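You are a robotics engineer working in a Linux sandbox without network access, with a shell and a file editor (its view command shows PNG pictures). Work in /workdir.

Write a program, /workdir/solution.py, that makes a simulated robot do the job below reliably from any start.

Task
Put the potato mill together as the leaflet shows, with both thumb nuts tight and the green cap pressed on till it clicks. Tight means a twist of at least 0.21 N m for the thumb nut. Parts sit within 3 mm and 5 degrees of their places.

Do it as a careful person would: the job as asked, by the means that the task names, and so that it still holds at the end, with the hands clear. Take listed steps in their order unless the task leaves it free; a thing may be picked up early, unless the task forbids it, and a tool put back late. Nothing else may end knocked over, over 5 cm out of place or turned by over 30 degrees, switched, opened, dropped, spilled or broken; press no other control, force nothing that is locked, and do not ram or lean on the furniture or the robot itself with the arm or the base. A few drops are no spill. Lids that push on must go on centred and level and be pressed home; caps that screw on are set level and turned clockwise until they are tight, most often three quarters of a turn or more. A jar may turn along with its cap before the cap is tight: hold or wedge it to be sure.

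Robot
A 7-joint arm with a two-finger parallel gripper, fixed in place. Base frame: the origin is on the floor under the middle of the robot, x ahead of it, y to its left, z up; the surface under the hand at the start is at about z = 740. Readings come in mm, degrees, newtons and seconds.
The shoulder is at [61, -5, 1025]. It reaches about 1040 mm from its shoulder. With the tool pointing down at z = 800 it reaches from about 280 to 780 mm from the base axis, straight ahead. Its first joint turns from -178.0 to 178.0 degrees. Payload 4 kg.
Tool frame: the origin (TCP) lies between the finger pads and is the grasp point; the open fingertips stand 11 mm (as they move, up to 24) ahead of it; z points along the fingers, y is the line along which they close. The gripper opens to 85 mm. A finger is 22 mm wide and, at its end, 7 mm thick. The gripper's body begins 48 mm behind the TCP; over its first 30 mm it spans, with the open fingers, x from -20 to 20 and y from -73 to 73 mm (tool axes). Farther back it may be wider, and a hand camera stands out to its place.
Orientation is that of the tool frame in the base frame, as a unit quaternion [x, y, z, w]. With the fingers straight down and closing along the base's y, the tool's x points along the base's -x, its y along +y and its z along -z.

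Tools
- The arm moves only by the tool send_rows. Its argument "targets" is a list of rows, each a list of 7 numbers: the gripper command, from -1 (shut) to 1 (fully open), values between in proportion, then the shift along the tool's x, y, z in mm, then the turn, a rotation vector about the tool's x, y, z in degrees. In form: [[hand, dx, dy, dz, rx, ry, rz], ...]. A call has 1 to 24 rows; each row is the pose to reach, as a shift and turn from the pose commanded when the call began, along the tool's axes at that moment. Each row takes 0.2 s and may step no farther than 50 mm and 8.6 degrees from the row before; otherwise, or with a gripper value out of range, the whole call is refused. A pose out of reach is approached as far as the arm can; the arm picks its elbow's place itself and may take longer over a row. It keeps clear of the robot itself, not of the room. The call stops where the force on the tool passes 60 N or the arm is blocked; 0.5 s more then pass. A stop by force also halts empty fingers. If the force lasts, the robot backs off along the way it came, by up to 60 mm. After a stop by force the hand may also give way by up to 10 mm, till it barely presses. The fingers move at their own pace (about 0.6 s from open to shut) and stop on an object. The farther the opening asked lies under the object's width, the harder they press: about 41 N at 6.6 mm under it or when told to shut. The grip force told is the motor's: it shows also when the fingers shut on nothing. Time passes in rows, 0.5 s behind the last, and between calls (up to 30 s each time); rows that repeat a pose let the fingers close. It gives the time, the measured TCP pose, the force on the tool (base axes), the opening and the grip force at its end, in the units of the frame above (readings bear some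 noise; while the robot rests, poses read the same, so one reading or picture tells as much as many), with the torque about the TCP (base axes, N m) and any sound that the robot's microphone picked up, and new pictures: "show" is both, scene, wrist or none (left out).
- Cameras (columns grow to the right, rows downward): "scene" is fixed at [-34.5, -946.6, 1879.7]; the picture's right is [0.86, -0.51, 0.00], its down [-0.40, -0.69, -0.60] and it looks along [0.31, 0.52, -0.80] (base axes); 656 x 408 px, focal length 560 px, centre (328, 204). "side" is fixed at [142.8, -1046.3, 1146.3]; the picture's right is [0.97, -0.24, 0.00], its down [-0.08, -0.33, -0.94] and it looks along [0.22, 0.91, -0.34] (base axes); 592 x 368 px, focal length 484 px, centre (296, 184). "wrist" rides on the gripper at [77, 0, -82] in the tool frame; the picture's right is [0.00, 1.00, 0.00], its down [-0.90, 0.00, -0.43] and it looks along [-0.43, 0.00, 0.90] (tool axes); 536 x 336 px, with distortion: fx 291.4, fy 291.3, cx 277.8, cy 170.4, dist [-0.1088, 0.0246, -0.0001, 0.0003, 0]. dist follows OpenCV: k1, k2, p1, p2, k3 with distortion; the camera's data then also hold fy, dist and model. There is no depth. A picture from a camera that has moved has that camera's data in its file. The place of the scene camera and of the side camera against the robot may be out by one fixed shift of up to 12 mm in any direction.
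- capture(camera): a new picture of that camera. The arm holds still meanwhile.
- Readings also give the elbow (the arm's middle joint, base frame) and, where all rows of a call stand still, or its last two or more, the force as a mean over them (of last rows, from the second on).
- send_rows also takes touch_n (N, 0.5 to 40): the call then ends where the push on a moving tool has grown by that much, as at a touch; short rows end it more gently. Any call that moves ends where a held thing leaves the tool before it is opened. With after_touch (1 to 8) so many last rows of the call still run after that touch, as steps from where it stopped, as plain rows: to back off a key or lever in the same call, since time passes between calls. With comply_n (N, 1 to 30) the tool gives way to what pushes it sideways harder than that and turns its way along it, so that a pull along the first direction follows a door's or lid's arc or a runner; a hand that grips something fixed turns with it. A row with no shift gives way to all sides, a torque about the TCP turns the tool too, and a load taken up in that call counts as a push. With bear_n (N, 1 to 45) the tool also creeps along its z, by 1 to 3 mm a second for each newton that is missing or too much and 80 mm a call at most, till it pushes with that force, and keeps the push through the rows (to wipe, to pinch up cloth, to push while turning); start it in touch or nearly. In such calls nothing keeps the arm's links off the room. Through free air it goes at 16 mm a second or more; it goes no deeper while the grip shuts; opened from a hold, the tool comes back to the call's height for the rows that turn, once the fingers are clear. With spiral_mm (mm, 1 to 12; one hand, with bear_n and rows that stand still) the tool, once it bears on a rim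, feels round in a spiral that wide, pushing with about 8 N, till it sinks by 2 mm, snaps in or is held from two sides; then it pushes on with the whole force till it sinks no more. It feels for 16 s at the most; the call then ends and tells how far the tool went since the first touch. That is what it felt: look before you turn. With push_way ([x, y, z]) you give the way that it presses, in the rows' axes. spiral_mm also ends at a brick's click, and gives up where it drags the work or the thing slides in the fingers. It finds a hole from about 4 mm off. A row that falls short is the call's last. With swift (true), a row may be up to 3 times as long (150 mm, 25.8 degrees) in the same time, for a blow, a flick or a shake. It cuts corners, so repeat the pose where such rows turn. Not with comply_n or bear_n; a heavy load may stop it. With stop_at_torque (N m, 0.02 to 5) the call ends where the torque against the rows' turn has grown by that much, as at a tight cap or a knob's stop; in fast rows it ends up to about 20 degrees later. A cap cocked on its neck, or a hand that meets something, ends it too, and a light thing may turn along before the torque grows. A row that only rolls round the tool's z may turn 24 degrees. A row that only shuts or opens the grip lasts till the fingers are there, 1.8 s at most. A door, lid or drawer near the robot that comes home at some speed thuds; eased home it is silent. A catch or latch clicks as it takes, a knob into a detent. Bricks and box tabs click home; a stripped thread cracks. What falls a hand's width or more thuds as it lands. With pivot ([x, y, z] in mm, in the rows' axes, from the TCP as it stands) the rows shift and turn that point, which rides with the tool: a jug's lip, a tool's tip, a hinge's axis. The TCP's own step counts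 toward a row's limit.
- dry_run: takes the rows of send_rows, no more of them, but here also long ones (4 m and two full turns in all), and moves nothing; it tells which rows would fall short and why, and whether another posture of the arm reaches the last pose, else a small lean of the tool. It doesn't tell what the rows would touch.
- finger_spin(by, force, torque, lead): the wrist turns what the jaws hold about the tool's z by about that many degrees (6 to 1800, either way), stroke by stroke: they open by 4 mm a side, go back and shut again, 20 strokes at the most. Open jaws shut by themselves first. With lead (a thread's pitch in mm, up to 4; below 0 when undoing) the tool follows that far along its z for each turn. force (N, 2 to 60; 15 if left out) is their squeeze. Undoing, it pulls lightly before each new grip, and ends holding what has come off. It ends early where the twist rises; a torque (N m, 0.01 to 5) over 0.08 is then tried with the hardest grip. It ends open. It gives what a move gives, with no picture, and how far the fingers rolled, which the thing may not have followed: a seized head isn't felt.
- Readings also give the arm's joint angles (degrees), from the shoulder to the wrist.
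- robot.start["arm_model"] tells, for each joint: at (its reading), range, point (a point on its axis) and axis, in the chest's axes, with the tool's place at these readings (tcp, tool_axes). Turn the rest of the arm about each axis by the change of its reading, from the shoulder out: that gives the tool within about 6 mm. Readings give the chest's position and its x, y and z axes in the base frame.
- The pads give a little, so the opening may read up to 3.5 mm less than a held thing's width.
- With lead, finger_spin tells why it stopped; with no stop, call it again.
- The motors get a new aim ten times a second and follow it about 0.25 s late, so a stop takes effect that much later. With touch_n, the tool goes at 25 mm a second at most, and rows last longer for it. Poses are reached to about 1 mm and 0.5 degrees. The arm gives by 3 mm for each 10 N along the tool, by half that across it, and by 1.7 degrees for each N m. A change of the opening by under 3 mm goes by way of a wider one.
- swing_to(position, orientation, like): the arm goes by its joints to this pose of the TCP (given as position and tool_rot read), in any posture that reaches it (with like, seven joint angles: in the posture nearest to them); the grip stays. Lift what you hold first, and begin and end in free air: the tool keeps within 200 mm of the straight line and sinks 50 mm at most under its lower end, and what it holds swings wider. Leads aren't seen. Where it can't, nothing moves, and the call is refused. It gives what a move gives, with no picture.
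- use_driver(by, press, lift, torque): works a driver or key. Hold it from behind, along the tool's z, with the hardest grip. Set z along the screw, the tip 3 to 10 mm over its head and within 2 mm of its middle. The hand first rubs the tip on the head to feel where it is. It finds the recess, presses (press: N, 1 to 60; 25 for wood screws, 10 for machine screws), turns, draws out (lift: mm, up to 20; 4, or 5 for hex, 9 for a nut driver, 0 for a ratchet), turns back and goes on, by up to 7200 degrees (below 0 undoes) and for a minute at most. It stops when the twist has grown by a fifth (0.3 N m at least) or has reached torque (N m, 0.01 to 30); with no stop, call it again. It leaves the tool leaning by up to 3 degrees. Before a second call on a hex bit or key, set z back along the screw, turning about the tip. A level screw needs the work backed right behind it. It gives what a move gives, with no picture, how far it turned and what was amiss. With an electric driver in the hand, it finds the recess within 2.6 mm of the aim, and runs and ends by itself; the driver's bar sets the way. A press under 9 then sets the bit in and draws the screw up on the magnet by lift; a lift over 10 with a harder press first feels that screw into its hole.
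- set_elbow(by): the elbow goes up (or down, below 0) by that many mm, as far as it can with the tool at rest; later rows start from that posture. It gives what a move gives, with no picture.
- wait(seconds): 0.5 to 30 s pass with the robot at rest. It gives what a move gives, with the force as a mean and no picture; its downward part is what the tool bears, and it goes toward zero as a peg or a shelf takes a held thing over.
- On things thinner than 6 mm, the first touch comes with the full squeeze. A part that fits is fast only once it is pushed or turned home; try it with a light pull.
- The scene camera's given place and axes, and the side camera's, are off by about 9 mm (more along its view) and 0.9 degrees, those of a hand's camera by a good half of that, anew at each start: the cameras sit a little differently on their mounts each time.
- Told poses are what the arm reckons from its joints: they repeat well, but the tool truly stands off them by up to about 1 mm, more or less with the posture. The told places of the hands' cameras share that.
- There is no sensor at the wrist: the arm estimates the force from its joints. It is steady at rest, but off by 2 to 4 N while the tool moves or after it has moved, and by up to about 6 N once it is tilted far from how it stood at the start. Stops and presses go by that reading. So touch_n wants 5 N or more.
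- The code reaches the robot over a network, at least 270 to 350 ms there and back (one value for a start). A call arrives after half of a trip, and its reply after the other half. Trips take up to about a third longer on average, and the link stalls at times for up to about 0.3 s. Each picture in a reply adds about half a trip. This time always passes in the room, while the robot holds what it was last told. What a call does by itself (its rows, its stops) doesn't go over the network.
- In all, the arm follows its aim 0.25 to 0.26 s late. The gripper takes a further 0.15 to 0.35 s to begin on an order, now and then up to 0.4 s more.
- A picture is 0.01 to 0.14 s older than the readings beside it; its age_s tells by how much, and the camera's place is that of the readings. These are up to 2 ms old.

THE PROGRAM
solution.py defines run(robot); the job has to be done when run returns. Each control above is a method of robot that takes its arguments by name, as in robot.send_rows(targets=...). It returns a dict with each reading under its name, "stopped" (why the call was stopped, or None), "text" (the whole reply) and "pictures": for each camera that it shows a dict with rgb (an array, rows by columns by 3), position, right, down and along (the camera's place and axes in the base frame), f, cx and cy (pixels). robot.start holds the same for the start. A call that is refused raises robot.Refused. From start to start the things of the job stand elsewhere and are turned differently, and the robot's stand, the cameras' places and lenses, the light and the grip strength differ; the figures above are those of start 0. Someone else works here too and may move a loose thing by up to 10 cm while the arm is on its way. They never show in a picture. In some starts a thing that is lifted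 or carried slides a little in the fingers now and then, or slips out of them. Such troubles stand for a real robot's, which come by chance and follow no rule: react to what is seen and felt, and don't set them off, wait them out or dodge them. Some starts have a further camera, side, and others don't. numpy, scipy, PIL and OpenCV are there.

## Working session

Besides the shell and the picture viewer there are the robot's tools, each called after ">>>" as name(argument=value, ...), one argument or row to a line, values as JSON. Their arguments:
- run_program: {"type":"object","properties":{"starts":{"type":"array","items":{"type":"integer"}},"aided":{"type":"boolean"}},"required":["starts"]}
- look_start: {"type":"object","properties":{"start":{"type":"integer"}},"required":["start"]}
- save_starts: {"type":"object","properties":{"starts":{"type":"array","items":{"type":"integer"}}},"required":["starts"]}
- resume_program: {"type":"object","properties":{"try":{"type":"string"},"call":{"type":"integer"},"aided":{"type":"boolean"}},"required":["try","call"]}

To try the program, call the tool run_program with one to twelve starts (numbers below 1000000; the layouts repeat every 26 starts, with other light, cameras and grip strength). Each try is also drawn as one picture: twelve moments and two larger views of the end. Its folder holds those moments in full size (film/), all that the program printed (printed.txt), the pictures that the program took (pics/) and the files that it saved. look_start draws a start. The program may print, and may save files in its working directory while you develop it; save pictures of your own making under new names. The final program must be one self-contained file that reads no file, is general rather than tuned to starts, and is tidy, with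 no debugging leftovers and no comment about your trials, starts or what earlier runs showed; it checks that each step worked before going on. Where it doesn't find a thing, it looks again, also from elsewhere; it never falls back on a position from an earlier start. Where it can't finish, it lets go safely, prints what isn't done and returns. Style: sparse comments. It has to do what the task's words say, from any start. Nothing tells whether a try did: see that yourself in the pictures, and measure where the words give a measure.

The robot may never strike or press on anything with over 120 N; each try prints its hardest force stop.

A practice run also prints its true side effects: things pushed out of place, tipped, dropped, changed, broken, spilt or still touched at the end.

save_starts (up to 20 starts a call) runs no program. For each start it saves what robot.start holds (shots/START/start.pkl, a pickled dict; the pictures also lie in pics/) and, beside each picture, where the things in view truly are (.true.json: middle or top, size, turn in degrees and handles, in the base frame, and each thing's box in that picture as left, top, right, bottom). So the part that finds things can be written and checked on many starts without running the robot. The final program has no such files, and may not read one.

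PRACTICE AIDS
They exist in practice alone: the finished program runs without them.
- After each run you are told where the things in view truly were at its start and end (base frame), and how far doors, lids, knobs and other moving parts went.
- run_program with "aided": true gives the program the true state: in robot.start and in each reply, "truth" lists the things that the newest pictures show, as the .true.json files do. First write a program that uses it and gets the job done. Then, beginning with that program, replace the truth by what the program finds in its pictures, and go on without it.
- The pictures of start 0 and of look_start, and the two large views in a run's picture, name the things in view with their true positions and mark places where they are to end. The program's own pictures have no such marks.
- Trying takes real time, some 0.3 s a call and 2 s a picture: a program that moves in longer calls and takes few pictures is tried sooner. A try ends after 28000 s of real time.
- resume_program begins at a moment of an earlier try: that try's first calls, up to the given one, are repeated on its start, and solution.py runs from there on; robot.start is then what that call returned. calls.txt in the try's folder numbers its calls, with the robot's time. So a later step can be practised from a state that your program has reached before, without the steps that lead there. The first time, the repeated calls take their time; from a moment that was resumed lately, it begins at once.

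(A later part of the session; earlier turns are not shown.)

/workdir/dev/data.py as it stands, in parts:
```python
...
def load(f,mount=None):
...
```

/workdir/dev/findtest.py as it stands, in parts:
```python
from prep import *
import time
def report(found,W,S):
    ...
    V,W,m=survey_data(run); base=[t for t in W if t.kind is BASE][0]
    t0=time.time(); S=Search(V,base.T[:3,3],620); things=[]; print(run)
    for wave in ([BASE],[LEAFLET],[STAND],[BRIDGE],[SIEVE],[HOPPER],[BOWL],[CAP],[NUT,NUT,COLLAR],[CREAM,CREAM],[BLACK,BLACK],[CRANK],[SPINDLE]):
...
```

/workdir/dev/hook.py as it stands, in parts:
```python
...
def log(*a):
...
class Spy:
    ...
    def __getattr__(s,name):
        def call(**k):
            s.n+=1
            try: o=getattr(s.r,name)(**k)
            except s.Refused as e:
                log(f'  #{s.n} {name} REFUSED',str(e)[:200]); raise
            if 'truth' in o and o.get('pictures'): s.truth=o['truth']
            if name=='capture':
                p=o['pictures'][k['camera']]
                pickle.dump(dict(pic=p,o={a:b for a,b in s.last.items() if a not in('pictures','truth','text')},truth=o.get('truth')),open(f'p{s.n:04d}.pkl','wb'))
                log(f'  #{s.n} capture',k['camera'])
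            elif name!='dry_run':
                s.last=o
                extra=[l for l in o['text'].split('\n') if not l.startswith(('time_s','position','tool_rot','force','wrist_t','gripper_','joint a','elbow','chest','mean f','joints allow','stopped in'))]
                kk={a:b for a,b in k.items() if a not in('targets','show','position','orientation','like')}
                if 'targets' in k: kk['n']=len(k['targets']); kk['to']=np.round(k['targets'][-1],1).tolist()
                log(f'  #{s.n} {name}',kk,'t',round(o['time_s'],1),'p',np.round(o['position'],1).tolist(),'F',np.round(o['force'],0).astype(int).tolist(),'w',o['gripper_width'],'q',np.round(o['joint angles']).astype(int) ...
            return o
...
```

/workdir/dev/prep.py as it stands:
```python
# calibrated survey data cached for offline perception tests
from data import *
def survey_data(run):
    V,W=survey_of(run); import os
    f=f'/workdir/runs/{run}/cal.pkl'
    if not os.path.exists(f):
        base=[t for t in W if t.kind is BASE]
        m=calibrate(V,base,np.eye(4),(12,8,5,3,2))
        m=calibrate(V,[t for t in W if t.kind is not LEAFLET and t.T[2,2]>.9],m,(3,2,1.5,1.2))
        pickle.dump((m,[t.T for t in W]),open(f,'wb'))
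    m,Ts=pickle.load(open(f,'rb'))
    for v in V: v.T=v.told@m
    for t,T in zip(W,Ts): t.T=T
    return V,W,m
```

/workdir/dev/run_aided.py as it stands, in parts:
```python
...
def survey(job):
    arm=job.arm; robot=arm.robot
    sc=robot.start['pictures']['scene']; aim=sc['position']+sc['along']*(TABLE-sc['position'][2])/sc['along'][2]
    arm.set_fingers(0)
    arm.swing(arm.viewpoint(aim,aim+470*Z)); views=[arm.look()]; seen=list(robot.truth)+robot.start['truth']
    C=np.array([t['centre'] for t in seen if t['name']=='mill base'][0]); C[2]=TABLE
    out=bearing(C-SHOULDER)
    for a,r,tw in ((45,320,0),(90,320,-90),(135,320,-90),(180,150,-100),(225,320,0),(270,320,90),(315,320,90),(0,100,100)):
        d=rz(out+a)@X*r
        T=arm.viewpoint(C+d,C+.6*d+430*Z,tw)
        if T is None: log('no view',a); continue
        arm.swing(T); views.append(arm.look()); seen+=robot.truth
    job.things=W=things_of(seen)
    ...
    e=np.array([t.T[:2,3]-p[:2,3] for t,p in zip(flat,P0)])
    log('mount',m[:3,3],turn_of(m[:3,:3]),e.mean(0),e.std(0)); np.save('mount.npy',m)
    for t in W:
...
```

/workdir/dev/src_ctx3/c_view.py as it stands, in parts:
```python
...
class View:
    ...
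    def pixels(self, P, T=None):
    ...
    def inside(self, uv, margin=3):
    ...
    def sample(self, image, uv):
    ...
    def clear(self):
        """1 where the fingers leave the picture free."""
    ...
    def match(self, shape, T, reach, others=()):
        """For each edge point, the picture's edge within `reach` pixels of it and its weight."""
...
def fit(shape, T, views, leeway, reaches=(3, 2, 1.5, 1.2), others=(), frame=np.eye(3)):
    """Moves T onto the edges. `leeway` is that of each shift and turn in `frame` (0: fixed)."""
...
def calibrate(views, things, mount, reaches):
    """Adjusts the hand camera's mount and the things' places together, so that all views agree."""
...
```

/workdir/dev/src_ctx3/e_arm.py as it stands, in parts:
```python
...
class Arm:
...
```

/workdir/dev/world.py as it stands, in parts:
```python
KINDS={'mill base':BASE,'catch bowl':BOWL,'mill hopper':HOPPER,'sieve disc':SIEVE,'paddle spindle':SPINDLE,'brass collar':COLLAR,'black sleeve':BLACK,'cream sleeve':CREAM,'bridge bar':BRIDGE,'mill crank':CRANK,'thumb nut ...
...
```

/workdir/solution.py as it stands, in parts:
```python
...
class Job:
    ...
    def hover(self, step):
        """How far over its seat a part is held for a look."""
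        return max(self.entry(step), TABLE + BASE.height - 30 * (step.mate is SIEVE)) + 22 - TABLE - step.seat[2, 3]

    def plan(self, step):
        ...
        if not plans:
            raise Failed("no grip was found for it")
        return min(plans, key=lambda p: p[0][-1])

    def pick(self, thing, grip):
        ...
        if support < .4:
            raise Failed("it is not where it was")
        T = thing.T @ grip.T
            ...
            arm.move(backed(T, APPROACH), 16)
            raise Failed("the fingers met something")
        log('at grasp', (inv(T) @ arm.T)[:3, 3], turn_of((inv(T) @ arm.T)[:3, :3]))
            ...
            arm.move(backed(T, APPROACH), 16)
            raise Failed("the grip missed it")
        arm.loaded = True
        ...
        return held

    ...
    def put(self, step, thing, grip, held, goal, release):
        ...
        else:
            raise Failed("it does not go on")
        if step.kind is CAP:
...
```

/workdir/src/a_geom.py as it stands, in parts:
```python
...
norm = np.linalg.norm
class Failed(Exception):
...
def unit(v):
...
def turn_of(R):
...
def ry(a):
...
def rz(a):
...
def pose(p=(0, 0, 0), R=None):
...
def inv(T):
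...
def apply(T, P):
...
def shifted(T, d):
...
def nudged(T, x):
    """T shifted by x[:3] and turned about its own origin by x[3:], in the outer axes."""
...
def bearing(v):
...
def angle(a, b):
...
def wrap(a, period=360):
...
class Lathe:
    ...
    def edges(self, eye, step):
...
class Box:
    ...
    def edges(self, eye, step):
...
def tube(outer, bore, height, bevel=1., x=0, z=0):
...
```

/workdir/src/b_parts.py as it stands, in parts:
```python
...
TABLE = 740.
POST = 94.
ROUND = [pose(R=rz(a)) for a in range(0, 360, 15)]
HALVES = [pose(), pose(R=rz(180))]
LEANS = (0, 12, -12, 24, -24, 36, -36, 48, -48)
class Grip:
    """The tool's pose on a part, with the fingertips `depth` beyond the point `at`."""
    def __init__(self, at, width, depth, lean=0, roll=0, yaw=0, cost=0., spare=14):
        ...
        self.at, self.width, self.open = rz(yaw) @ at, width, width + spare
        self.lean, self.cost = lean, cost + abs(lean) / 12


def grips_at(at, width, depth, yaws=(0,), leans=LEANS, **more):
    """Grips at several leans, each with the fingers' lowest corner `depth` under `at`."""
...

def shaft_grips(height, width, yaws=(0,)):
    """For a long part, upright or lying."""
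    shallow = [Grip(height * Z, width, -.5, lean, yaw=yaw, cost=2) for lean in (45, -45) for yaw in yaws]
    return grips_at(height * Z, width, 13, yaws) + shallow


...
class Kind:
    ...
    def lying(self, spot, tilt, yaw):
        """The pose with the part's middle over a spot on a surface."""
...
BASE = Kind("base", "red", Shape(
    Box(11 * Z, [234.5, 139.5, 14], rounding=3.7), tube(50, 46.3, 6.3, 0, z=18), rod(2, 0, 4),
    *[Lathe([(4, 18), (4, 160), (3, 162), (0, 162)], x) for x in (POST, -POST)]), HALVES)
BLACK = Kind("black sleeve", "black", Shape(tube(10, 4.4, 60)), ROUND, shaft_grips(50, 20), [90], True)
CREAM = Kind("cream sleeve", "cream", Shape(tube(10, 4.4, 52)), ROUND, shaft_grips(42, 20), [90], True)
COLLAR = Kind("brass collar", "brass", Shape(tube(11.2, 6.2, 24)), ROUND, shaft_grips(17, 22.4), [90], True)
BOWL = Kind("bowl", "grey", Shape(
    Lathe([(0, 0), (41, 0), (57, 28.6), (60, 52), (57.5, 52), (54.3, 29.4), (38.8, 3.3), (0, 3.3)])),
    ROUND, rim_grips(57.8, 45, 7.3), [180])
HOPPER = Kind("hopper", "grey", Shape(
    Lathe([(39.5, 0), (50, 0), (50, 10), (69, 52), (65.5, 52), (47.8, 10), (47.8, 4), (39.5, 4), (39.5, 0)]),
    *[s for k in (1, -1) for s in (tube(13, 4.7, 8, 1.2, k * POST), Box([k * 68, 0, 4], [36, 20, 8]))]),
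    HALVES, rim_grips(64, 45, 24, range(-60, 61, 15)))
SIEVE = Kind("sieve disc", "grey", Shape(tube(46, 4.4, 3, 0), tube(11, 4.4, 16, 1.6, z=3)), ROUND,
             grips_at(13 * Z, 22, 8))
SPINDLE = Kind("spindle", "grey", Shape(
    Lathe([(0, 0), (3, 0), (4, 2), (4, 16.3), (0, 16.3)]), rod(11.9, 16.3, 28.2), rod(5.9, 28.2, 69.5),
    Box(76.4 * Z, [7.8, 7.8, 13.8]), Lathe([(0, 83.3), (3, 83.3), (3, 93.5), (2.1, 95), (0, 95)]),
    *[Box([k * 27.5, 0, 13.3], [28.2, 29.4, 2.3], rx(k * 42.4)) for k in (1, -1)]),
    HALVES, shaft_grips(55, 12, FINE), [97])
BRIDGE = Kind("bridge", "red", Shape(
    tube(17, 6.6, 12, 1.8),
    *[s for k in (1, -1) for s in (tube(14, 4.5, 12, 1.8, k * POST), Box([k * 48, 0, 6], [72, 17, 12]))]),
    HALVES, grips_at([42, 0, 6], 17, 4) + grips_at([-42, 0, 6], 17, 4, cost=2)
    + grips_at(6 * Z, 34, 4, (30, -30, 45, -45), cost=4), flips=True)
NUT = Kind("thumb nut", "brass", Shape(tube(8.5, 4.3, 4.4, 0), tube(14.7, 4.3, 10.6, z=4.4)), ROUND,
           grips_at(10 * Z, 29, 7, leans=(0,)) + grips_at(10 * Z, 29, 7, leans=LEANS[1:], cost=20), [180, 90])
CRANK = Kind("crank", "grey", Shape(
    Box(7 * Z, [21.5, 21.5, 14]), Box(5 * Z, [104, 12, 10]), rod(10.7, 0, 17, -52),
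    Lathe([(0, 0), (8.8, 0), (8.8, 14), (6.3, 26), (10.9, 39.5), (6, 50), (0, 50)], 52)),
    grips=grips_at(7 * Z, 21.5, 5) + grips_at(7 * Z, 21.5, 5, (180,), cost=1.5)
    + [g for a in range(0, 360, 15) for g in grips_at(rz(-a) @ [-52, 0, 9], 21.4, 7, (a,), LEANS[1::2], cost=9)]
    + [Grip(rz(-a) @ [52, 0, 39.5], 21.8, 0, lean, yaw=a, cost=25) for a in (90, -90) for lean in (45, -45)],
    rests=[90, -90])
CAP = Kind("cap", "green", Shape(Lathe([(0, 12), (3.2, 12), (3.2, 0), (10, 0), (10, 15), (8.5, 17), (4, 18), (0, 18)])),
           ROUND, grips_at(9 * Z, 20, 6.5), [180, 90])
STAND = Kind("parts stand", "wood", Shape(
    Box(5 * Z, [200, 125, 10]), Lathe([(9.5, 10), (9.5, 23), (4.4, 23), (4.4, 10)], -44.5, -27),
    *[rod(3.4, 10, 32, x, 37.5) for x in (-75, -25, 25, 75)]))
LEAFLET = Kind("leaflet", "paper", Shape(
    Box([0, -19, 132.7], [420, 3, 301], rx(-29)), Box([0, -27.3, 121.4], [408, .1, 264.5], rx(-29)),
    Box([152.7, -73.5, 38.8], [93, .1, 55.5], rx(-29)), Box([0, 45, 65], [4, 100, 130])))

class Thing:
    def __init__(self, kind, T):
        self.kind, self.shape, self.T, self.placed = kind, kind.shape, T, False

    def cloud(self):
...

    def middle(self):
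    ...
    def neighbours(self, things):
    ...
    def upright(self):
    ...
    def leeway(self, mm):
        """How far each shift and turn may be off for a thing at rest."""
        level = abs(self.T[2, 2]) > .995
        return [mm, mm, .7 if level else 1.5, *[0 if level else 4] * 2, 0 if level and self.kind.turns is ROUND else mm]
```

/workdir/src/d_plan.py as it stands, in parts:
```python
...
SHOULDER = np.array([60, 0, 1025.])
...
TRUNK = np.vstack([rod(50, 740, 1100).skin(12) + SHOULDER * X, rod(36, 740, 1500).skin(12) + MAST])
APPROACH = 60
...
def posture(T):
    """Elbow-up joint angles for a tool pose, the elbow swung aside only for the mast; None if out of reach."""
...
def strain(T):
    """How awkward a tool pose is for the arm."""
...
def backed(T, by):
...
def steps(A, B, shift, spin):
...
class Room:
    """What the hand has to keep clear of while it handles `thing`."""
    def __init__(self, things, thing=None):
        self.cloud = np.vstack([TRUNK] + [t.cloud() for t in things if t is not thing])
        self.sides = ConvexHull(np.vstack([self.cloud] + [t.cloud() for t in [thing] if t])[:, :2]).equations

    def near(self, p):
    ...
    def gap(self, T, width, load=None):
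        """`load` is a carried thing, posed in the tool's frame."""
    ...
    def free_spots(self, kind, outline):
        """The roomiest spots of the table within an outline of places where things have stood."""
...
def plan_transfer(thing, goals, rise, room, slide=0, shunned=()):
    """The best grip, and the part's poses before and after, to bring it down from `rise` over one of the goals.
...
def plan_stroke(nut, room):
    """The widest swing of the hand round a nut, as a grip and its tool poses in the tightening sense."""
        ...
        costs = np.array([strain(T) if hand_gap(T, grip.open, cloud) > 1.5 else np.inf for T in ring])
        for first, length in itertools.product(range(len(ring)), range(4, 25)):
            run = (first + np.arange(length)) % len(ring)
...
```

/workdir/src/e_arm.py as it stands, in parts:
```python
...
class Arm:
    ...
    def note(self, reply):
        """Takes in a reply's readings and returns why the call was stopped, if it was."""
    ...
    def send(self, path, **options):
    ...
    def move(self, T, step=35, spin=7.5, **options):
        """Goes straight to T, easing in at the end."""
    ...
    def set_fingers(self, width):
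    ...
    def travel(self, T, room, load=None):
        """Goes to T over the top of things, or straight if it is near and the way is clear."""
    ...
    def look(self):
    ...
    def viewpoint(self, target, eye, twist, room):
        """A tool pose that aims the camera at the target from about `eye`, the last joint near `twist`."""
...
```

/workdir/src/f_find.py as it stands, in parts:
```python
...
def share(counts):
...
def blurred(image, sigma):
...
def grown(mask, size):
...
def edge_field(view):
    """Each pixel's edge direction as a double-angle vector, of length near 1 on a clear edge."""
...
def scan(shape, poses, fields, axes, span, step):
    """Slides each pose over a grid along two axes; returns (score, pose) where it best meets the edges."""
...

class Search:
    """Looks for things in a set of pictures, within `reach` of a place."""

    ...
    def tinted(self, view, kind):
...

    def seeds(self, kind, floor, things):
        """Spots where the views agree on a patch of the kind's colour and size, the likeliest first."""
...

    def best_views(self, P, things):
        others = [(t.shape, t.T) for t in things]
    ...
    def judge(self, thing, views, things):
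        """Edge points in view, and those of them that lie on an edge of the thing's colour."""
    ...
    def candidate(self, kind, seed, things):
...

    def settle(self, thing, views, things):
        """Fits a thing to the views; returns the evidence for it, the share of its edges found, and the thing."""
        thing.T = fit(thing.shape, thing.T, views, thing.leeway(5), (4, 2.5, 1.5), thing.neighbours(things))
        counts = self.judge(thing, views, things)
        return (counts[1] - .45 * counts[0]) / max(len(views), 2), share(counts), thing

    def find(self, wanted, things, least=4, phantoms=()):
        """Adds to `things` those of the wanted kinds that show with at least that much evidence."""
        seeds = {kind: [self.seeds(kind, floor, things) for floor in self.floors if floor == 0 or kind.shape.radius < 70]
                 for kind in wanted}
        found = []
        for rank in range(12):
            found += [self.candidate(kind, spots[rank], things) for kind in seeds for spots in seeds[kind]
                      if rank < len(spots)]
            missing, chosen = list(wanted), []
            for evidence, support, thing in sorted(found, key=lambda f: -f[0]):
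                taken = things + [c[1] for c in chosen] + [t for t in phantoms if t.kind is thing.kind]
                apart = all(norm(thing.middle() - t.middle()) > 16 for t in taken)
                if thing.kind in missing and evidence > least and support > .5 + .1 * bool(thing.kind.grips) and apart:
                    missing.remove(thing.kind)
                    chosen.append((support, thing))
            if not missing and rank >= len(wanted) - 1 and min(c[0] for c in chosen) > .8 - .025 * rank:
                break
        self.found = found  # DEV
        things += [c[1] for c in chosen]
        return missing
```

```bash
cd /workdir && python - <<'E'
p='src/b_parts.py'; s=open(p).read()
s=s.replace("(3.2, 0), (10, 0), (10, 15), (8.5, 17)","(3.2, 0), (9.85, 0), (9.85, 15), (8.5, 17)").replace("tube(14.7, 4.3, 10.6, z=4.4)","tube(14.6, 4.3, 10.6, z=4.4)").replace("tube(11.2, 6.2, 24)","tube(11.25, 6.2, 24)")
s=s.replace("leans=LEANS[1:], cost=20)","leans=LEANS[1:], cost=2)\n           + [Grip(10 * Z, 29, 0, lean, cost=9) for lean in (45, -45)]")
s=s.replace("grips_at(10 * Z, 29, 7, leans=(0,)) + grips_at(10 * Z, 29, 7, leans=LEANS[1:], cost=2)\n           + [Grip(10 * Z, 29, 0, lean, cost=9) for lean in (45, -45)]","grips_at(10 * Z, 29, 7) + tipping_grips(10, 29)")
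s=s.replace("ROUND, grips_at(9 * Z, 20, 6.5), [180, 90])","ROUND, grips_at(9 * Z, 20, 6.5) + tipping_grips(9, 20), [180, 90])")
s=s.replace('''def shaft_grips(height, width, yaws=(0,)):
    """For a long part, upright or lying."""
    shallow = [Grip(height * Z, width, -.5, lean, yaw=yaw, cost=2) for lean in (45, -45) for yaw in yaws]
    return grips_at(height * Z, width, 13, yaws) + shallow
''','''def tipping_grips(height, width, yaws=(0,)):
    """Slanted grips that clear the table whether the part stands or lies."""
    return [Grip(height * Z, width, -.5, lean, yaw=yaw, cost=2) for lean in (45, -45, 135, -135) for yaw in yaws]


def shaft_grips(height, width, yaws=(0,)):
    return grips_at(height * Z, width, 13, yaws) + tipping_grips(height, width, yaws)
''')
s=s.replace("self.lean, self.cost = lean, cost + abs(lean) / 12","self.lean, self.cost = lean, cost + abs(wrap(lean, 180)) / 12")
s=s.replace('''

class Thing:''','''

# The height of the surfaces on which other things can lie.
DECKS = {STAND: 10, BRIDGE: 12, BASE: 18, BOWL: 3.3, SIEVE: 3}


class Thing:''')
s=s.replace('''        level = abs(self.T[2, 2]) > .995
        return [mm, mm, .7 if level else 1.5, *[0 if level else 4] * 2, 0 if level and self.kind.turns is ROUND else mm]
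''','''        if abs(self.T[2, 2]) > .9995:
            return [mm, mm, 0, 0, 0, 0 if self.kind.turns is ROUND else mm]
        return [mm, mm, 1, 2, 2, mm]
''')
open(p,'w').write(s)

p='src/d_plan.py'; s=open(p).read()
s=s.replace('''        self.sides = ConvexHull(np.vstack([self.cloud] + [t.cloud() for t in [thing] if t])[:, :2]).equations
''','''        free = [t.cloud() for t in things] + [t.T[:3, 3] + 270 * S[:3, 0] for t in things if t.kind is BASE for S in ROUND]
        self.sides = ConvexHull(np.vstack([TRUNK] + free)[:, :2]).equations if things else np.zeros((1, 3))
''').replace("range(4, 25)","range(4, 24)")
open(p,'w').write(s)

p='src/f_find.py'; s=open(p).read()
a=s.index("class Search:"); b=s.index("        logs = ")
s=s[:a]+'''def footprint(thing, ground, margin):
    ij = ((thing.cloud() - ground[0, 0]) / 3).round().astype(int)[:, :2]
    ij = ij[((ij >= 0) & (ij < len(ground))).all(1)]
    mask = np.zeros(ground.shape[:2])
    mask[ij[:, 1], ij[:, 0]] = 1
    return grown(mask, margin) > 0


class Search:
    """Looks for things in a set of pictures, within `reach` of a place on the table."""

    def __init__(self, views, place, reach):
        self.views, self.place, self.reach = views, np.r_[place[:2], TABLE], reach
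'''+s[b:]
a=s.index("    def seeds("); b=s.index("    def best_views")
s=s[:a]+'''    def seeds(self, kind, things, deck=None):
        """Spots on the table or a deck where the views agree on a patch of the kind's colour, the likeliest first."""
        centre, reach = self.place, min(self.reach, 420) if kind is LEAFLET else self.reach
        if deck:
            centre, reach = deck.middle() * [1, 1, 0] + (deck.cloud()[:, 2].min() + DECKS[deck.kind]) * Z, 180
        ticks = np.arange(-reach, reach, 3.)
        ground = centre + np.dstack([*np.meshgrid(ticks, ticks), np.zeros([len(ticks)] * 2)])
        total, weight = np.zeros((2, *ground.shape[:2]))
        for view in self.views:
            mask = self.tinted(view, kind)
            if kind.tint == "grey":
                mask = mask * grown(norm(self.edges[view], axis=2) > .5, 3)
            uv = view.pixels(ground + min(kind.height / 2, 15) * Z)
            seen = view.inside(uv) * view.sample(view.clear(), uv)
            total += seen * np.sqrt(view.sample(blurred(mask, 1), uv))
            weight += seen
        agreed = (total / (weight + .5)) ** 2
        for t in things:
            if t.kind is LEAFLET:
                P = apply(inv(t.T), ground)
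                agreed[(P[..., 1] > -95) & (abs(P[..., 0]) < 215) | (P[..., 1] > 70)] = 0
            elif t.kind.tint == kind.tint and (t.kind not in DECKS or not deck or t is deck) or t.shape.radius < 40:
                agreed[footprint(t, ground, 3)] = 0
        size = np.sqrt(np.ptp(kind.shape.cloud, axis=0)[:2].prod()) / 8
        blobs = blurred(agreed, size) - blurred(agreed, 2.5 * size)
        peaks = (blobs == ndimage.maximum_filter(blobs, int(3 * size))) & (blobs > .012)
        peaks &= (norm(ground - self.place, axis=2) < self.reach + 30) & (norm(ground[..., :2], axis=2) > 150)
        if deck:
            peaks &= footprint(deck, ground, 9)
        return ground[peaks][np.argsort(-blobs[peaks])]

'''+s[b:]
a=s.index("    def settle(")
s=s[:a]+'''    def settle(self, thing, views, things):
        """Fits a thing to the views; returns the evidence for it, the share of its edges found, and the thing."""
        others = thing.neighbours(things)
        thing.T = fit(thing.shape, thing.T, views, thing.leeway(5), (4, 2.5, 1.5), others)
        counts = self.judge(thing, views, things)
        if thing.kind.grips and len(views) > 1 and .4 < share(counts) < .7:
            askew = Thing(thing.kind, fit(thing.shape, thing.T, views, [3, 3, 2, 4, 4, 4], (4, 2.5, 1.5), others))
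            better = self.judge(askew, views, things)
            if share(better) > max(share(counts) + .15, .72):
                thing.T, counts = askew.T, better
        return (counts[1] - .45 * counts[0]) / max(len(views), 2), share(counts), thing

    def holds(self, thing, things):
        """Whether a thing is still about where it was, as far as the views tell. Its pose is made exact."""
        views = self.best_views(thing.middle() + 10 * Z, [t for t in things if t is not thing and not t.placed])
        if len(views) < 2:
            return True
        _, support, fitted = self.settle(Thing(thing.kind, thing.T), views, things=[t for t in things if t is not thing])
        if support > .6:
            thing.T = fitted.T
        return support > .45

    def find(self, wanted, things, least):
        """Adds to `things` those of the wanted kinds that show with at least that much evidence."""
        decks = [t for t in things if t.kind in DECKS and t.upright()
                 and norm((t.middle() - self.place)[:2]) < self.reach + t.shape.radius]
        seeds = [(kind, self.seeds(kind, things, deck)) for kind in dict.fromkeys(wanted)
                 for deck in [None] + decks * bool(kind.shape.radius < 70)]
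        found = []
        for rank in range(10):
            found += [self.candidate(kind, spots[rank], things) for kind, spots in seeds if rank < len(spots)]
            missing, chosen = list(wanted), []
            for evidence, support, thing in sorted(found, key=lambda f: -f[0]):
                apart = all(norm(thing.middle() - t.middle()) > 16 for t in things + [c[1] for c in chosen])
                if thing.kind in missing and evidence > least and support > (.6 if thing.kind.grips else .5) and apart:
                    missing.remove(thing.kind)
                    chosen.append((support, thing))
            if not missing and rank >= len(wanted) - 1 and min(c[0] for c in chosen) > .8 - .025 * rank:
                break
        self.found = found  # DEV
        things += [c[1] for c in chosen]
        return missing
'''
open(p,'w').write(s)
E
cat > src/g_job.py <<'E'


# ---------------------------------------------------------------- knowing the table

# Kinds in the order in which they are looked for, the plainest first.
WAVES = [[BASE], [LEAFLET], [STAND], [BRIDGE], [SIEVE], [HOPPER], [BOWL], [CAP], [NUT, NUT, COLLAR], [CREAM, CREAM],
         [BLACK, BLACK], [CRANK], [SPINDLE]]

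# Camera stops round a place: bearing from straight out, distance of the aim and of the eye, height, last joint.
OVERHEAD = [(0, 0, 0, 470, 0), (180, 80, 130, 470, 0), (90, 200, 80, 470, -90), (270, 200, 80, 470, 90)]
RING = [(45, 320, 190, 430, 0), (90, 320, 190, 430, -90), (135, 320, 190, 430, -90), (180, 150, 90, 430, -100),
        (225, 320, 190, 430, 0), (270, 320, 190, 430, 90), (315, 320, 190, 430, 90), (0, 100, 60, 430, 100)]
OUTER = [(300, 450, 240, 420, 0), (250, 450, 260, 420, 0), (200, 350, 230, 420, 90), (160, 350, 230, 420, -90),
         (110, 450, 260, 420, 0), (60, 450, 240, 420, 0)]
CLOSE = [(100, 0, 140, 350, -60), (180, 0, 100, 370, 0), (260, 0, 140, 350, 60)]


class Table:
    """Where the things are, and the looking that it takes to know."""

    def __init__(self, arm):
        self.arm, self.things, self.outline = arm, [], None

    def one(self, kind):
        return next(t for t in self.things if t.kind is kind)

    def loose(self, kind):
        return [t for t in self.things if t.kind is kind and not t.placed]

    def missing(self, waves=WAVES):
        counts = collections.Counter(k for wave in waves for k in wave)
        return list((counts - collections.Counter(t.kind for t in self.things)).elements())

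    def tour(self, place, stops):
        place = np.r_[place[:2], TABLE]
        for side, aim, eye, height, twist in stops:
            way, room = rz(bearing(place - SHOULDER) + side) @ X, Room(self.things)
            T = self.arm.viewpoint(place + aim * way, place + eye * way + height * Z, twist, room)
            if T is not None:
                self.arm.travel(T, room)
                yield self.arm.look()

    def identify(self, search, least, waves=WAVES):
        for wave in waves:
            if self.missing([wave]):
                n = len(self.things)  # DEV
                search.find(self.missing([wave]), self.things, least)
                for t in self.things[n:]: log('found', t.kind.name, np.array([f[:2] for f in search.found if f[2] is t][0]), error(self, t))  # DEV

    def survey(self):
        """Finds the base, then everything round it, and calibrates the hand camera on what it sees."""
        arm, scene = self.arm, self.arm.robot.start["pictures"]["scene"]
        aim = scene["position"] + np.array(scene["along"]) * (TABLE - scene["position"][2]) / scene["along"][2]
        arm.move(shifted(arm.T, max(0, TABLE + 330 - arm.T[2, 3]) * Z))
        arm.set_fingers(0)
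        for view in self.tour(aim, OVERHEAD):
            if not Search([view], aim, 420).find([BASE], self.things, 10):
                break
        else:
            raise Failed("the base was not found")
        base = self.one(BASE)
        views = [view, *self.tour(base.middle(), RING)]
        arm.mount = calibrate(views, [base], arm.mount, (12, 8, 5, 3, 2))
        self.identify(Search(views, base.middle(), 620), 10)
        level = [t for t in self.things if t.kind is not LEAFLET and t.T[2, 2] > .9995]
        arm.mount = calibrate(views, level, arm.mount, (3, 2, 1.5, 1.2))
        log('mount', arm.mount[:3, 3], turn_of(arm.mount[:3, :3]), [k.name for k in self.missing()]); np.save('mount.npy', arm.mount)  # DEV
        if self.missing():
            self.identify(Search(views + list(self.tour(base.middle(), OUTER)), base.middle(), 660), 5)
        self.outline = np.vstack([t.cloud() for t in self.things if t.kind is not LEAFLET])

    def move_mill(self, T):
        """Takes T for the base's pose; what is mounted goes along."""
        change = T @ inv(self.one(BASE).T)
        for t in self.things:
            if t.placed or t.kind is BASE:
                t.T = change @ t.T

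    def review(self, place, stops, reach):
        """Takes new pictures round a place and brings the things there up to date. Returns their Search."""
        self.arm.set_fingers(0)
        search, base = Search(list(self.tour(place, stops)), place, reach), self.one(BASE)
        rest = [t for t in self.things if t is not base and not t.placed]
        before = base.T
        if not search.holds(base, self.things) and not search.find([BASE], rest, 5):
            base.T = min((rest[-1].T @ S for S in HALVES), key=lambda T: norm((T - before)[:3, :3]))
        now, base.T = base.T, before
        self.move_mill(now)
        log('base now', (now - before)[:3, 3], error(self, base))  # DEV
        self.things = [t for t in self.things if t.placed or not t.kind.grips or search.holds(t, self.things)]
        return search

    def seek(self, kind, search=None):
        """Looks for a lost part in the pictures at hand, then in new ones of the whole table."""
        for stops in (None, RING, OUTER + RING[::2]):
            if stops:
                search = self.review(self.one(BASE).middle(), stops, 660)
            if search:
                self.identify(search, 7, WAVES[3:])
            if kind not in self.missing():
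                return

    def refit(self, thing, views, leeway, reaches=(6, 4, 2.5, 1.5, 1.2), T=None, frame=np.eye(3)):
        """A thing's pose as the views show it, and how many of its edge points show and match."""
        others = thing.neighbours(self.things)
        T = fit(thing.shape, thing.T if T is None else T, views, leeway, reaches, others, frame)
        return T, sum(v.support(thing.shape, T, others) for v in views)


# ---------------------------------------------------------------- the job

class Step:
    """A part's seat on the base. It goes on over `mate`, may be let go up to `slide` above the seat,
    and stays `proud` of it until it is driven home."""

    def __init__(self, kind, x, z, mate=BASE, slide=0, proud=0):
        self.kind, self.seat, self.mate, self.slide, self.proud = kind, pose([x, 0, z]), mate, slide, proud
        self.thing = None


def leaflet_steps():
    return [Step(BLACK, POST, 18, slide=48), Step(BLACK, -POST, 18, slide=48), Step(BOWL, 0, 18), Step(HOPPER, 0, 78),
            Step(SIEVE, 0, 82), Step(SPINDLE, 0, 85, SIEVE), Step(CREAM, POST, 86), Step(CREAM, -POST, 86),
            Step(COLLAR, 0, 113.3, SPINDLE), Step(BRIDGE, 0, 138), Step(NUT, POST, 150, proud=6),
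            Step(NUT, -POST, 150, proud=6), Step(CRANK, 0, 154.5, SPINDLE), Step(CAP, 0, 168.5, SPINDLE, proud=3)]


TIGHT = .35


class Job(Table):
    def __init__(self, robot):
        super().__init__(Arm(robot))
        self.steps, self.plan, self.held = leaflet_steps(), None, None

    def goals(self, step):
        seat = self.one(BASE).T @ step.seat
        if step.mate is not BASE:
            mate = self.one(step.mate).T
            seat[:2, 3] = apply(mate, (seat[2, 3] - mate[2, 3]) * Z)[:2]
            if step.kind is CRANK:
                seat[:3, :3] = rz(bearing(mate[:3, 0]))
        return [seat @ S for S in (HALVES if step.kind is CRANK else step.kind.turns)]

    def entry(self, step):
        """How far over its seat a part first meets what it goes on."""
        if step.kind in (BOWL, SIEVE):
            return 8
        mate = self.one(SPINDLE if step.kind is BRIDGE else step.mate)
        return mate.T[2, 3] + mate.kind.height - self.one(BASE).T[2, 3] - step.seat[2, 3]

    def hover(self, step):
        """How far over its seat a part is held for a look."""
        return max(self.entry(step), BASE.height - 30 * (step.mate is SIEVE) - step.seat[2, 3]) + 22

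    def choose(self, step, shunned):
        """The plan for a step's next move, and whether that only sets the part down for a better grip."""
        kind, options = step.kind, []

        def direct(thing, room):
            return plan_transfer(thing, self.goals(step), self.hover(step), room, step.slide, shunned)

        rooms = {t: Room(self.things, t) for t in self.loose(kind)}
        options = [(p.cost, p, False) for p in (direct(t, room) for t, room in rooms.items()) if p]
        for thing, room in rooms.items() if min([o[0] for o in options], default=99) > 22 else ():
            tilt = 90 if thing.T[2, 2] < -.5 and not thing.upright() else 0
            for spot in room.free_spots(kind, self.outline):
                goals = [kind.lying(spot, tilt, yaw) @ pose(R=rz(90 * bool(tilt))) for yaw in range(0, 360, 15)]
                first = plan_transfer(thing, goals, 35, room, 0, shunned)
                second = first and (first if tilt else direct(Thing(kind, first.goal), room))
                if second:
                    options.append((first.cost + second.cost / 2 + 8, first, True))
        if not options:
            raise Failed("no grip was found for it")
        return min(options, key=lambda o: o[0])[1:]

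    def pick(self):
        arm, thing, grip = self.arm, self.plan.thing, self.plan.grip
        thing.T = self.plan.start
        arm.set_fingers(grip.open)
        arm.travel(backed(thing.T @ grip.T, APPROACH), Room(self.things))
        seen, counts = self.refit(thing, [arm.look()], thing.leeway(4))
        moved = norm(apply(seen, grip.at) - apply(thing.T, grip.at))
        log('pick', thing.kind.name, 'lean', grip.lean, 'cost', self.plan.cost, 'support', share(counts), 'moved', moved, error(self, Thing(thing.kind, seen)))  # DEV
        if share(counts) < .45 or moved > 7:
            raise Failed("it is not where it was")
        thing.T, T = seen, seen @ grip.T
        if arm.move(backed(T, 28), 16) or arm.move(T, 4, touch_n=9) and norm((arm.T - T)[:3, 3]) > 2:
            arm.move(backed(T, APPROACH), 16)
            raise Failed("the fingers met something")
        arm.set_fingers(0)
        log('width', arm.width, grip.width)  # DEV
        if arm.width < 1.5 or not -5 < arm.width - grip.width < 4:
            self.let_go()
            raise Failed("the grip missed it")
        self.held = inv(arm.T) @ thing.T
        self.held[1, 3] -= apply(self.held, grip.at)[1]
        arm.loaded = True
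        arm.move(shifted(arm.T, 35 * Z), 9)

    def let_go(self):
        self.arm.set_fingers(self.plan.grip.open)
        self.arm.move(backed(self.arm.T, 20), 8)
        self.arm.move(backed(self.arm.T, APPROACH - 20), 16)

    def check_grip(self, view):
        """Finds where the part sits in the fingers now; returns the share of its edges that show there."""
        thing, tool = self.plan.thing, self.arm.T
        thing.T, frame = tool @ self.held, tool[:3, :3]
        T, counts = self.refit(thing, [view], [.2, .5, .2, .3, .2, .3], frame=frame)
        support = share(counts)
        firm = support  # DEV
        if support < .85:
            pivot = tool @ pose(apply(self.held, self.plan.grip.at))
            poses = [pivot @ pose(R=ry(a)) @ inv(pivot) @ thing.T for a in range(-32, 33, 4)]
            ranked = scan(thing.shape, poses, [(view, blurred(edge_field(view), 2.5))], frame.T[::2], 12, 1)
            slid = [self.refit(thing, [view], [1, .7, 1, 1, 2, 1], T=start, frame=frame)
                    for start in [T] + [r[1] for r in ranked[:3]]]
            other, counts = max(slid, key=lambda s: share(s[1]))
            if share(counts) > max(support + .1, .55):
                T, support = other, share(counts)
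            log('  slid?', share(counts), (inv(tool) @ other - self.held)[:3, 3], turn_of((inv(tool) @ other @ inv(self.held))[:3, :3]))  # DEV
        log('in hand', firm, support, 'shift', (inv(tool) @ T - self.held)[:3, 3], 'turn', turn_of((inv(tool) @ T @ inv(self.held))[:3, :3]), error(self, Thing(thing.kind, T)))  # DEV
        if support > .4:
            thing.T, self.held = T, inv(tool) @ T
        return support

    def carry(self, T):
        thing = self.plan.thing
        self.arm.travel(T, Room(self.things, thing), Thing(thing.kind, self.held))

    def lay(self, goal):
        """Sets the held part down on the table."""
        arm = self.arm
        self.carry(shifted(goal @ inv(self.held), 35 * Z))
        self.check_grip(arm.look())
        T = goal @ inv(self.held)
        if not arm.move(shifted(T, 8 * Z), 5, touch_n=10):
            arm.move(shifted(T, -Z), 1.5, touch_n=8)
        self.plan.thing.T = goal
        self.let_go()

    def aim(self, step, goal, views):
        """Takes a picture of the held part over its place; returns the goal, made exact."""
        views.append(self.arm.look())
        if self.check_grip(views[-1]) <= .4:
            raise Failed("it does not show in the fingers")
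        mate, thing = self.one(step.mate), self.plan.thing
        views[-1].blockers.append((thing.shape, thing.T))
        leeway = {BASE: [2, 2, .7, .15, .15, 1], SIEVE: [1, 1, 0, 0, 0, 0], SPINDLE: [1, 1, 0, .7, .7, 4]}[step.mate]
        T, counts = self.refit(mate, views, leeway)
        log('mate', counts, (T - mate.T)[:3, 3], turn_of(T[:3, :3] @ mate.T[:3, :3].T), error(self, Thing(mate.kind, T)))  # DEV
        if counts[0] > 60 and share(counts) < .45:
            raise Failed("its place is not where it was")
        if counts[0] > 25 and step.mate is BASE:
            self.move_mill(T)
        elif counts[0] > 25:
            mate.T = T
        goal = min(self.goals(step), key=lambda G: norm(G - goal))
        release = shifted(goal @ inv(self.held), self.plan.release * Z)
        if posture(release) is None or Room(self.things, thing).gap(release, self.arm.width) < -1:
            raise Failed("it has slid too far in the fingers")
        return goal

    def lower(self, T, rise, end):
        """Feels the part on from `rise` over the tool pose T; returns how far it stays above `end`."""
        self.arm.move(shifted(T, (rise + 4) * Z), 4)
        stages = [(max(rise - 7, end), 1.6, 10), (end + 6, 5, 18), (end, 2, 12)]
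        for height, step, touch in stages:
            if self.arm.T[2, 3] - T[2, 3] > height + 1 and self.arm.move(shifted(T, height * Z), step, touch_n=touch):
                break
        return self.arm.T[2, 3] - T[2, 3] - end

    def put(self, step):
        arm, goal, views = self.arm, self.plan.goal, []
        rise, hover = self.entry(step), self.hover(step)
        over = shifted(goal @ inv(self.held), hover * Z)
        ahead = unit(over[:3, 0] * [1, 1, 0])
        asides = [-22 * ahead] if step.kind.shape.radius < 40 else [30 * over[:3, 1]] * (step.kind is CRANK)
        self.carry(next((P for P in (shifted(over, d) for d in asides) if posture(P) is not None), over))
        goal = self.aim(step, goal, views)
        if rise + 30 < hover or step.kind is CRANK:
            arm.move(shifted(goal @ inv(self.held), hover * Z), 12)
        for nudge in (0, 0, 1.3, -1.3):
            arm.move(shifted(goal @ inv(self.held), (rise + 12) * Z), 12)
            goal = self.aim(step, goal, views)
            tried = nudged(goal, np.r_[nudge * ahead, 0, 0, 2 * nudge * (step.kind is CRANK)])
            left = self.lower(tried @ inv(self.held), rise, max(self.plan.release, step.proud))
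            log('down left', left, 'rise', rise, (arm.T - tried @ inv(self.held))[:2, 3], arm.reply['force'])  # DEV
            if left < 2.7:
                break
            arm.move(shifted(arm.T, (goal[2, 3] + rise + 12 - (arm.T @ self.held)[2, 3]) * Z), 6)
        else:
            arm.move(shifted(arm.T, (hover - rise - 12) * Z), 12)
            raise Failed("it does not go on")
        if step.kind is CAP:
            self.press(30)
        self.let_go()
        thing = self.plan.thing
        thing.T = shifted(goal, step.proud * (step.kind is NUT) * Z)
        if not self.shows_seated(thing):
            raise Failed("it does not show in its place")
        thing.placed, step.thing = True, thing

    def shows_seated(self, thing):
        T, counts = self.refit(thing, [self.arm.look()], [1, 1, 0, 0, 0, 2 * (thing.kind.turns is not ROUND)], (3, 2, 1.2))
        log('placed', share(counts), (T - thing.T)[:3, 3], error(self, Thing(thing.kind, T)))  # DEV
        if share(counts) < .5 or norm((T - thing.T)[:3, 3]) > 2.5:
            return False
        if thing.kind in (SIEVE, SPINDLE):
            thing.T = T
        return True

    def recover(self, step):
        """After trouble: puts back what is held, and finds out where the part and the mill are now."""
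        arm, thing = self.arm, self.plan.thing
        spot = arm.T[:3, 3] if self.held is not None else thing.middle()
        if arm.loaded:
            try:
                self.lay(self.plan.start)
            except Failed:
                if arm.loaded:
                    raise
                spot = arm.T[:3, 3]
        if arm.T[2, 3] < TABLE + 200:
            arm.move(shifted(arm.T, 40 * Z), 12)
        self.things.remove(thing)
        search = self.review(spot, CLOSE, 260)
        goal = min(self.goals(step), key=lambda G: norm(G - self.plan.goal))
        seated = Thing(step.kind, shifted(goal, step.proud * (step.kind is NUT) * Z))
        views = [v for v in search.views if v.inside(v.pixels(seated.middle()))]
        if views:
            T, counts = self.refit(seated, views, [1, 1, 1, 0, 0, 3 * (step.kind.turns is not ROUND)], (2.5, 1.5, 1.2))
            log('seated?', counts, (T - seated.T)[:3, 3], share(search.judge(Thing(step.kind, T), views, self.things)))  # DEV
            if share(search.judge(Thing(step.kind, T), views, self.things)) > .6 and norm((T - seated.T)[:3, 3]) < 3:
                seated.T, seated.placed, step.thing = T, True, seated
                self.things.append(seated)
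                return
        self.seek(step.kind, search)

    def mount(self, step):
        shunned = []
        for _ in range(9):
            if not self.loose(step.kind):
                self.seek(step.kind)
            if not self.loose(step.kind):
                raise Failed("it was not found")
            (self.plan, staged), self.held = self.choose(step, shunned), None
            log('plan', 'staged' * staged, self.plan.release)  # DEV
            try:
                self.pick()
                if staged:
                    self.lay(self.plan.goal)
                else:
                    self.put(step)
            except Failed as why:
                print(f"{step.kind.name}: {why}")
                log('TROUBLE', why)  # DEV
                if self.held is None or self.arm.loaded:
                    shunned.append(self.plan.start @ self.plan.grip.T)
                self.recover(step)
            if step.thing:
                return
        raise Failed("it would not go into its place")

    def press(self, force):
        self.arm.send([self.arm.T] * 8, bear_n=force, push_way=(-self.arm.T[2, :3]).tolist())

    def click(self, cap):
        """Presses the cap with the shut fingertips unless it has clicked already."""
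        arm = self.arm
        for force in (32, 44):
            if "snap" in arm.heard or "click" in arm.heard:
                return
            tips = [cap.T @ S @ Grip(CAP.height * Z, 0, 0, lean).T for S in ROUND for lean in LEANS[:3]]
            T = min(tips, key=lambda T: strain(T) + 10 * (1 + T[2, 2]) ** .5)
            arm.set_fingers(0)
            arm.travel(shifted(T, 25 * Z), Room(self.things))
            arm.move(shifted(T, -6 * Z), 3, touch_n=8)
            self.press(force)
            arm.move(shifted(T, 40 * Z), 10)
        if not ("snap" in arm.heard or "click" in arm.heard):
            raise Failed("it did not click")

    def tighten(self, step):
        """Runs a nut down stroke by stroke with a soft grip, then pulls it tight with a hard one."""
        arm, nut = self.arm, step.thing
        nut.T = self.goals(step)[0]
        grip, path = plan_stroke(nut, Room(self.things, nut))
        log('stroke', grip.lean, len(path), posture(path[0]), posture(path[-1]))  # DEV
        path = [shifted(T, (1 - i / 15) * Z) for i, T in enumerate(path)]
        arm.set_fingers(grip.open)
        arm.travel(backed(path[0], 45), Room(self.things))
        if arm.move(path[0], 5, touch_n=10):
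            raise Failed("the fingers met something")
        for _ in range(3300 // (8 * len(path) - 8)):
            arm.set_fingers(grip.width - 3)
            if abs(arm.width - grip.width) > 3:
                raise Failed("the grip missed it")
            stopped = arm.send(path, stop_at_torque=TIGHT / 2)
            log('run', stopped, arm.width, arm.reply['wrist_torque'], arm.reply['force'])  # DEV
            self.swing_back(path, grip)
            if stopped:
                arm.set_fingers(0)
                before = arm.reply['wrist_torque']  # DEV
                stopped = arm.move(path[3], spin=1.2, stop_at_torque=TIGHT)
                log('firm', stopped, norm(turn_of((inv(path[0]) @ arm.T)[:3, :3])), before, arm.reply['wrist_torque'])  # DEV
                self.swing_back(path, grip)
                if "torque" in (stopped or ""):
                    break
        else:
            raise Failed("it does not get tight")
        arm.move(backed(arm.T, APPROACH), 12)
        if not self.shows_seated(nut):
            raise Failed("it is tight but not down on the bridge")

    def swing_back(self, path, grip):
        self.arm.set_fingers(grip.open)
        reached = min(range(len(path)), key=lambda i: norm((path[i] - self.arm.T)[:3, :3]))
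        self.arm.send(path[reached::-1])

    def assemble(self):
        self.survey()
        for step in self.steps:
            self.perform(step)

    def perform(self, step):
        log('=====', step.kind.name, self.arm.robot.n, dump(self))  # DEV
        self.arm.heard = ""
        self.mount(step)
        if step.kind is NUT:
            self.tighten(step)
        if step.kind is CAP:
            self.click(step.thing)
E
cat > dev/run_dev.py <<'E'
def error(job,thing):
    c=[t for t in job.arm.robot.truth if KINDS.get(t['name']) is thing.kind]
    if not c: return ''
    m=apply(thing.T,thing.kind.height/2*Z) if thing.kind not in (LEAFLET,CRANK) else thing.middle(); t=min(c,key=lambda t:norm(m-t['centre']))
    return f"TRUE-est {np.round(t['centre']-m,1).tolist()} c {[int(x) for x in t['centre']]} yaw {t['yaw']}/{bearing(thing.T[:3,0]):.0f} tilt {t['tilt']}/{angle(thing.T[:3,2],Z):.1f}"
def dump(job):
    a=job.arm
    pickle.dump(dict(things=[(t.kind.name,t.T,t.placed) for t in job.things],steps=[job.things.index(s.thing) for s in job.steps if s.thing],outline=job.outline,mount=a.mount,bias=a.bias,hand=a.hand,t=a.reply['time_s'],p=a.reply['position']),open(f'state{a.robot.n:04d}.pkl','wb'))
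    return round(a.reply['time_s'])
def restore(job):
    import glob
    a=job.arm; S=[(pickle.load(open(f,'rb')),f) for f in glob.glob('/workdir/runs/*/state*.pkl')]
    s,f=min((s for s in S if 'steps' in s[0]),key=lambda s:abs(s[0]['t']-a.reply['time_s'])+norm(np.array(s[0]['p'])-a.reply['position']))
    log('restored',f); K={k.name:k for k in KINDS.values()}
    for n,T,pl in s['things']:
        job.things.append(Thing(K[n],T)); job.things[-1].placed=pl
    for st,i in zip(job.steps,s['steps']): st.thing=job.things[i]
    job.outline=s['outline']
    a.mount,a.bias,a.hand=s['mount'],s['bias'],s['hand']; a.note(a.reply); np.save('mount.npy',a.mount)
def run(robot):
    import traceback
    robot=Spy(robot); job=Job(robot)
    try:
        if robot.start['time_s']>1: restore(job)
        else: job.survey()
        for step in job.steps[:LAST]:
            if not step.thing: job.perform(step)
        log('DONE'); print('done')
    except Failed as e: log('FAILED',e); print('failed',e)
    except Exception: log('CRASH',traceback.format_exc()); print('crash')
    log('real',time.time()-robot.t0,'cpu',time.process_time(),'sim',job.arm.reply['time_s'])
LAST=99
E
python - <<'E'
p='/workdir/dev/hook.py'; s=open(p).read()
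s=s.replace("if 'truth' in o and o.get('pictures'): s.truth=o['truth']","""if 'truth' in o and o.get('pictures'):
                s.truth=o['truth']+[t for t in s.truth if s.n<45 and not any(t['name']==u['name'] and t['centre']==u['centre'] for u in o['truth'])]""")
s=s.replace("pickle.dump(dict(pic=p,","p=dict(p,rgb=np.asarray(p['rgb'],np.uint8)); pickle.dump(dict(pic=p,")
open(p,'w').write(s)
E
sed -i 's/^import time$/import time/; s/S=Search(V,base.T\[:3,3\],620)/S=Search(V,base.T[:3,3],620)/' dev/findtest.py
export OMP_NUM_THREADS=1 OPENBLAS_NUM_THREADS=1; df -h /workdir | tail -1; du -sh runs
(python dev/findtest.py 008_start{0,1,2,3,4,5} > view/ft_a.txt 2>&1 &) ; python dev/findtest.py 008_start{6,7,8,9,10,11} > view/ft_b.txt 2>&1; sleep 10; cat view/ft_a.txt view/ft_b.txt
```

```text
/dev/vda        252G  2.2G   79G   3% /
637M	runs
008_start0
    missing ['leaflet'] 5.8
     spindle err 0.2 0.1 ev [60.7   0.85] rival [42.52  0.78]
  t 46
008_start1
     leaflet err 3.2 0.6 ev [116.85   0.73] rival [-93.08   0.11]
  t 50
008_start2
    missing ['leaflet'] 7.9
     thumb nut err 0.1 0.0 ev [11.02  0.8 ] rival [8.5  0.59]
     thumb nut err 0.0 0.0 ev [10.5   0.87] rival [8.5  0.59]
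    missing ['black sleeve'] 5.2
    BAD spindle err 5.9 7.2 ev [53.24  0.77] rival [41.52  0.79]
  t 62
008_start3
    missing ['leaflet'] 5.6
  t 55
008_start4
     leaflet err 2.9 0.6 ev [114.45   0.7 ] rival [-75.76   0.23]
  t 44
008_start5
    BAD leaflet err 8.7 2.7 ev [25.68  0.51] rival [-7.207e+01  7.000e-02]
  t 53
008_start6
    BAD leaflet err 8.1 0.2 ev [45.43  0.56] rival [-48.94   0.18]
     spindle err 0.1 0.2 ev [71.59  0.85] rival [42.44  0.82]
  t 60
008_start7
     leaflet err 3.1 0.1 ev [96.19  0.72] rival [-18.97   0.17]
  t 56
008_start8
     leaflet err 2.3 0.9 ev [61.48  0.59] rival [-28.08   0.16]
  t 47
008_start9
     leaflet err 4.6 0.9 ev [58.04  0.58] rival [-28.39   0.18]
  t 57
008_start10
    missing ['leaflet'] 6.1
     thumb nut err 0.1 0.0 ev [15.1   0.89] rival [8.27 0.59]
  t 57
008_start11
     leaflet err 3.7 1.0 ev [133.75   0.71] rival [-44.26   0.28]
     cream sleeve err 3.3 0.7 ev [24.57  0.87] rival [-12.91   0.16]
  t 49
```

```bash
cd /workdir && export OMP_NUM_THREADS=1 OPENBLAS_NUM_THREADS=1 && cat > dev/t2.py <<'E'
from prep import *
np.set_printoptions(precision=2,suppress=True,linewidth=200)
for run in ('008_start0','008_start2','008_start3','008_start10'):
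    V,W,m=survey_data(run); base=[t for t in W if t.kind is BASE][0]; w=[w for w in W if w.kind is LEAFLET][0]
    S=Search(V,base.T[:3,3],620); things=[base]; S.find([LEAFLET],things,4)
    print(run,[(np.round(f[:2],2),(inv(w.T)@f[2].T)[:3,3].round()) for f in S.found][:3],'seeds',apply(inv(w.T),S.seeds(LEAFLET,[base]))[:3].round())
    bv=S.best_views(w.T[:3,3]+15*Z,[base]); r=S.settle(Thing(LEAFLET,w.T),bv,[base]); print('  true',len(bv),np.round(r[:2],2),(inv(w.T)@r[2].T)[:3,3])
V,W,m=survey_data('008_start6'); base=[t for t in W if t.kind is BASE][0]; w=[w for w in W if w.kind is SPINDLE][0]
S=Search(V,base.T[:3,3],620); S.find([SPINDLE],[t for t in W if t is not w],4)
for f in S.found: print(np.round(f[:2],2),f[2].T[:3,3]-w.T[:3,3],f[2].T[2,2])
E
python dev/t2.py
```

```text
008_start0 [(array([12.95,  0.48]), array([-1., -6.,  0.])), (array([-87.8,   0.2]), array([-460., -281.,    0.]))] seeds [[  24.  148.    0.]
 [-408. -425.    0.]]
  true 4 [119.84   0.77] [1.06 2.04 0.  ]
008_start2 [(array([-21.31,   0.39]), array([-2.,  9.,  0.])), (array([-3.08,  0.33]), array([-147., -780.,    0.])), (array([-66.6 ,   0.19]), array([-568., -292.,    0.]))] seeds [[  74.  171.    0.]
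 [  23. -666.    0.]
 [-421. -432.    0.]]
  true 4 [128.31   0.79] [-2.01 -0.09  0.  ]
008_start3 [(array([4.9 , 0.46]), array([-2., -1.,  0.])), (array([-58.72,   0.23]), array([-358., -607.,    0.]))] seeds [[  51.  161.    0.]
 [-399. -469.    0.]]
  true 4 [94.15  0.7 ] [-0.31 -1.44  0.  ]
008_start10 [(array([-19.67,   0.4 ]), array([3., 8., 0.])), (array([-12.11,   0.35]), array([  18., -586.,    0.])), (array([-32.72,   0.27]), array([-566., -300.,    0.]))] seeds [[  44.  168.    0.]
 [  93. -671.    0.]
 [-427. -425.    0.]]
  true 4 [115.32   0.75] [ 0.32 -0.37  0.  ]
[71.59  0.85] [0.01 0.09 0.  ] 1.0
[-28.5    0.29] [   8.88 -263.96   18.  ] 1.0
[-16.66   0.27] [-155.98 -260.04   18.61] -0.13423391393684558
[42.19  0.82] [ 285.85 -308.39    3.  ] 0.9999999999999999
[-19.5    0.33] [   0.22 -317.96   27.3 ] -0.11090932358559456
[-16.8    0.31] [ 276.55 -115.97   10.  ] 0.9999999999999999
```

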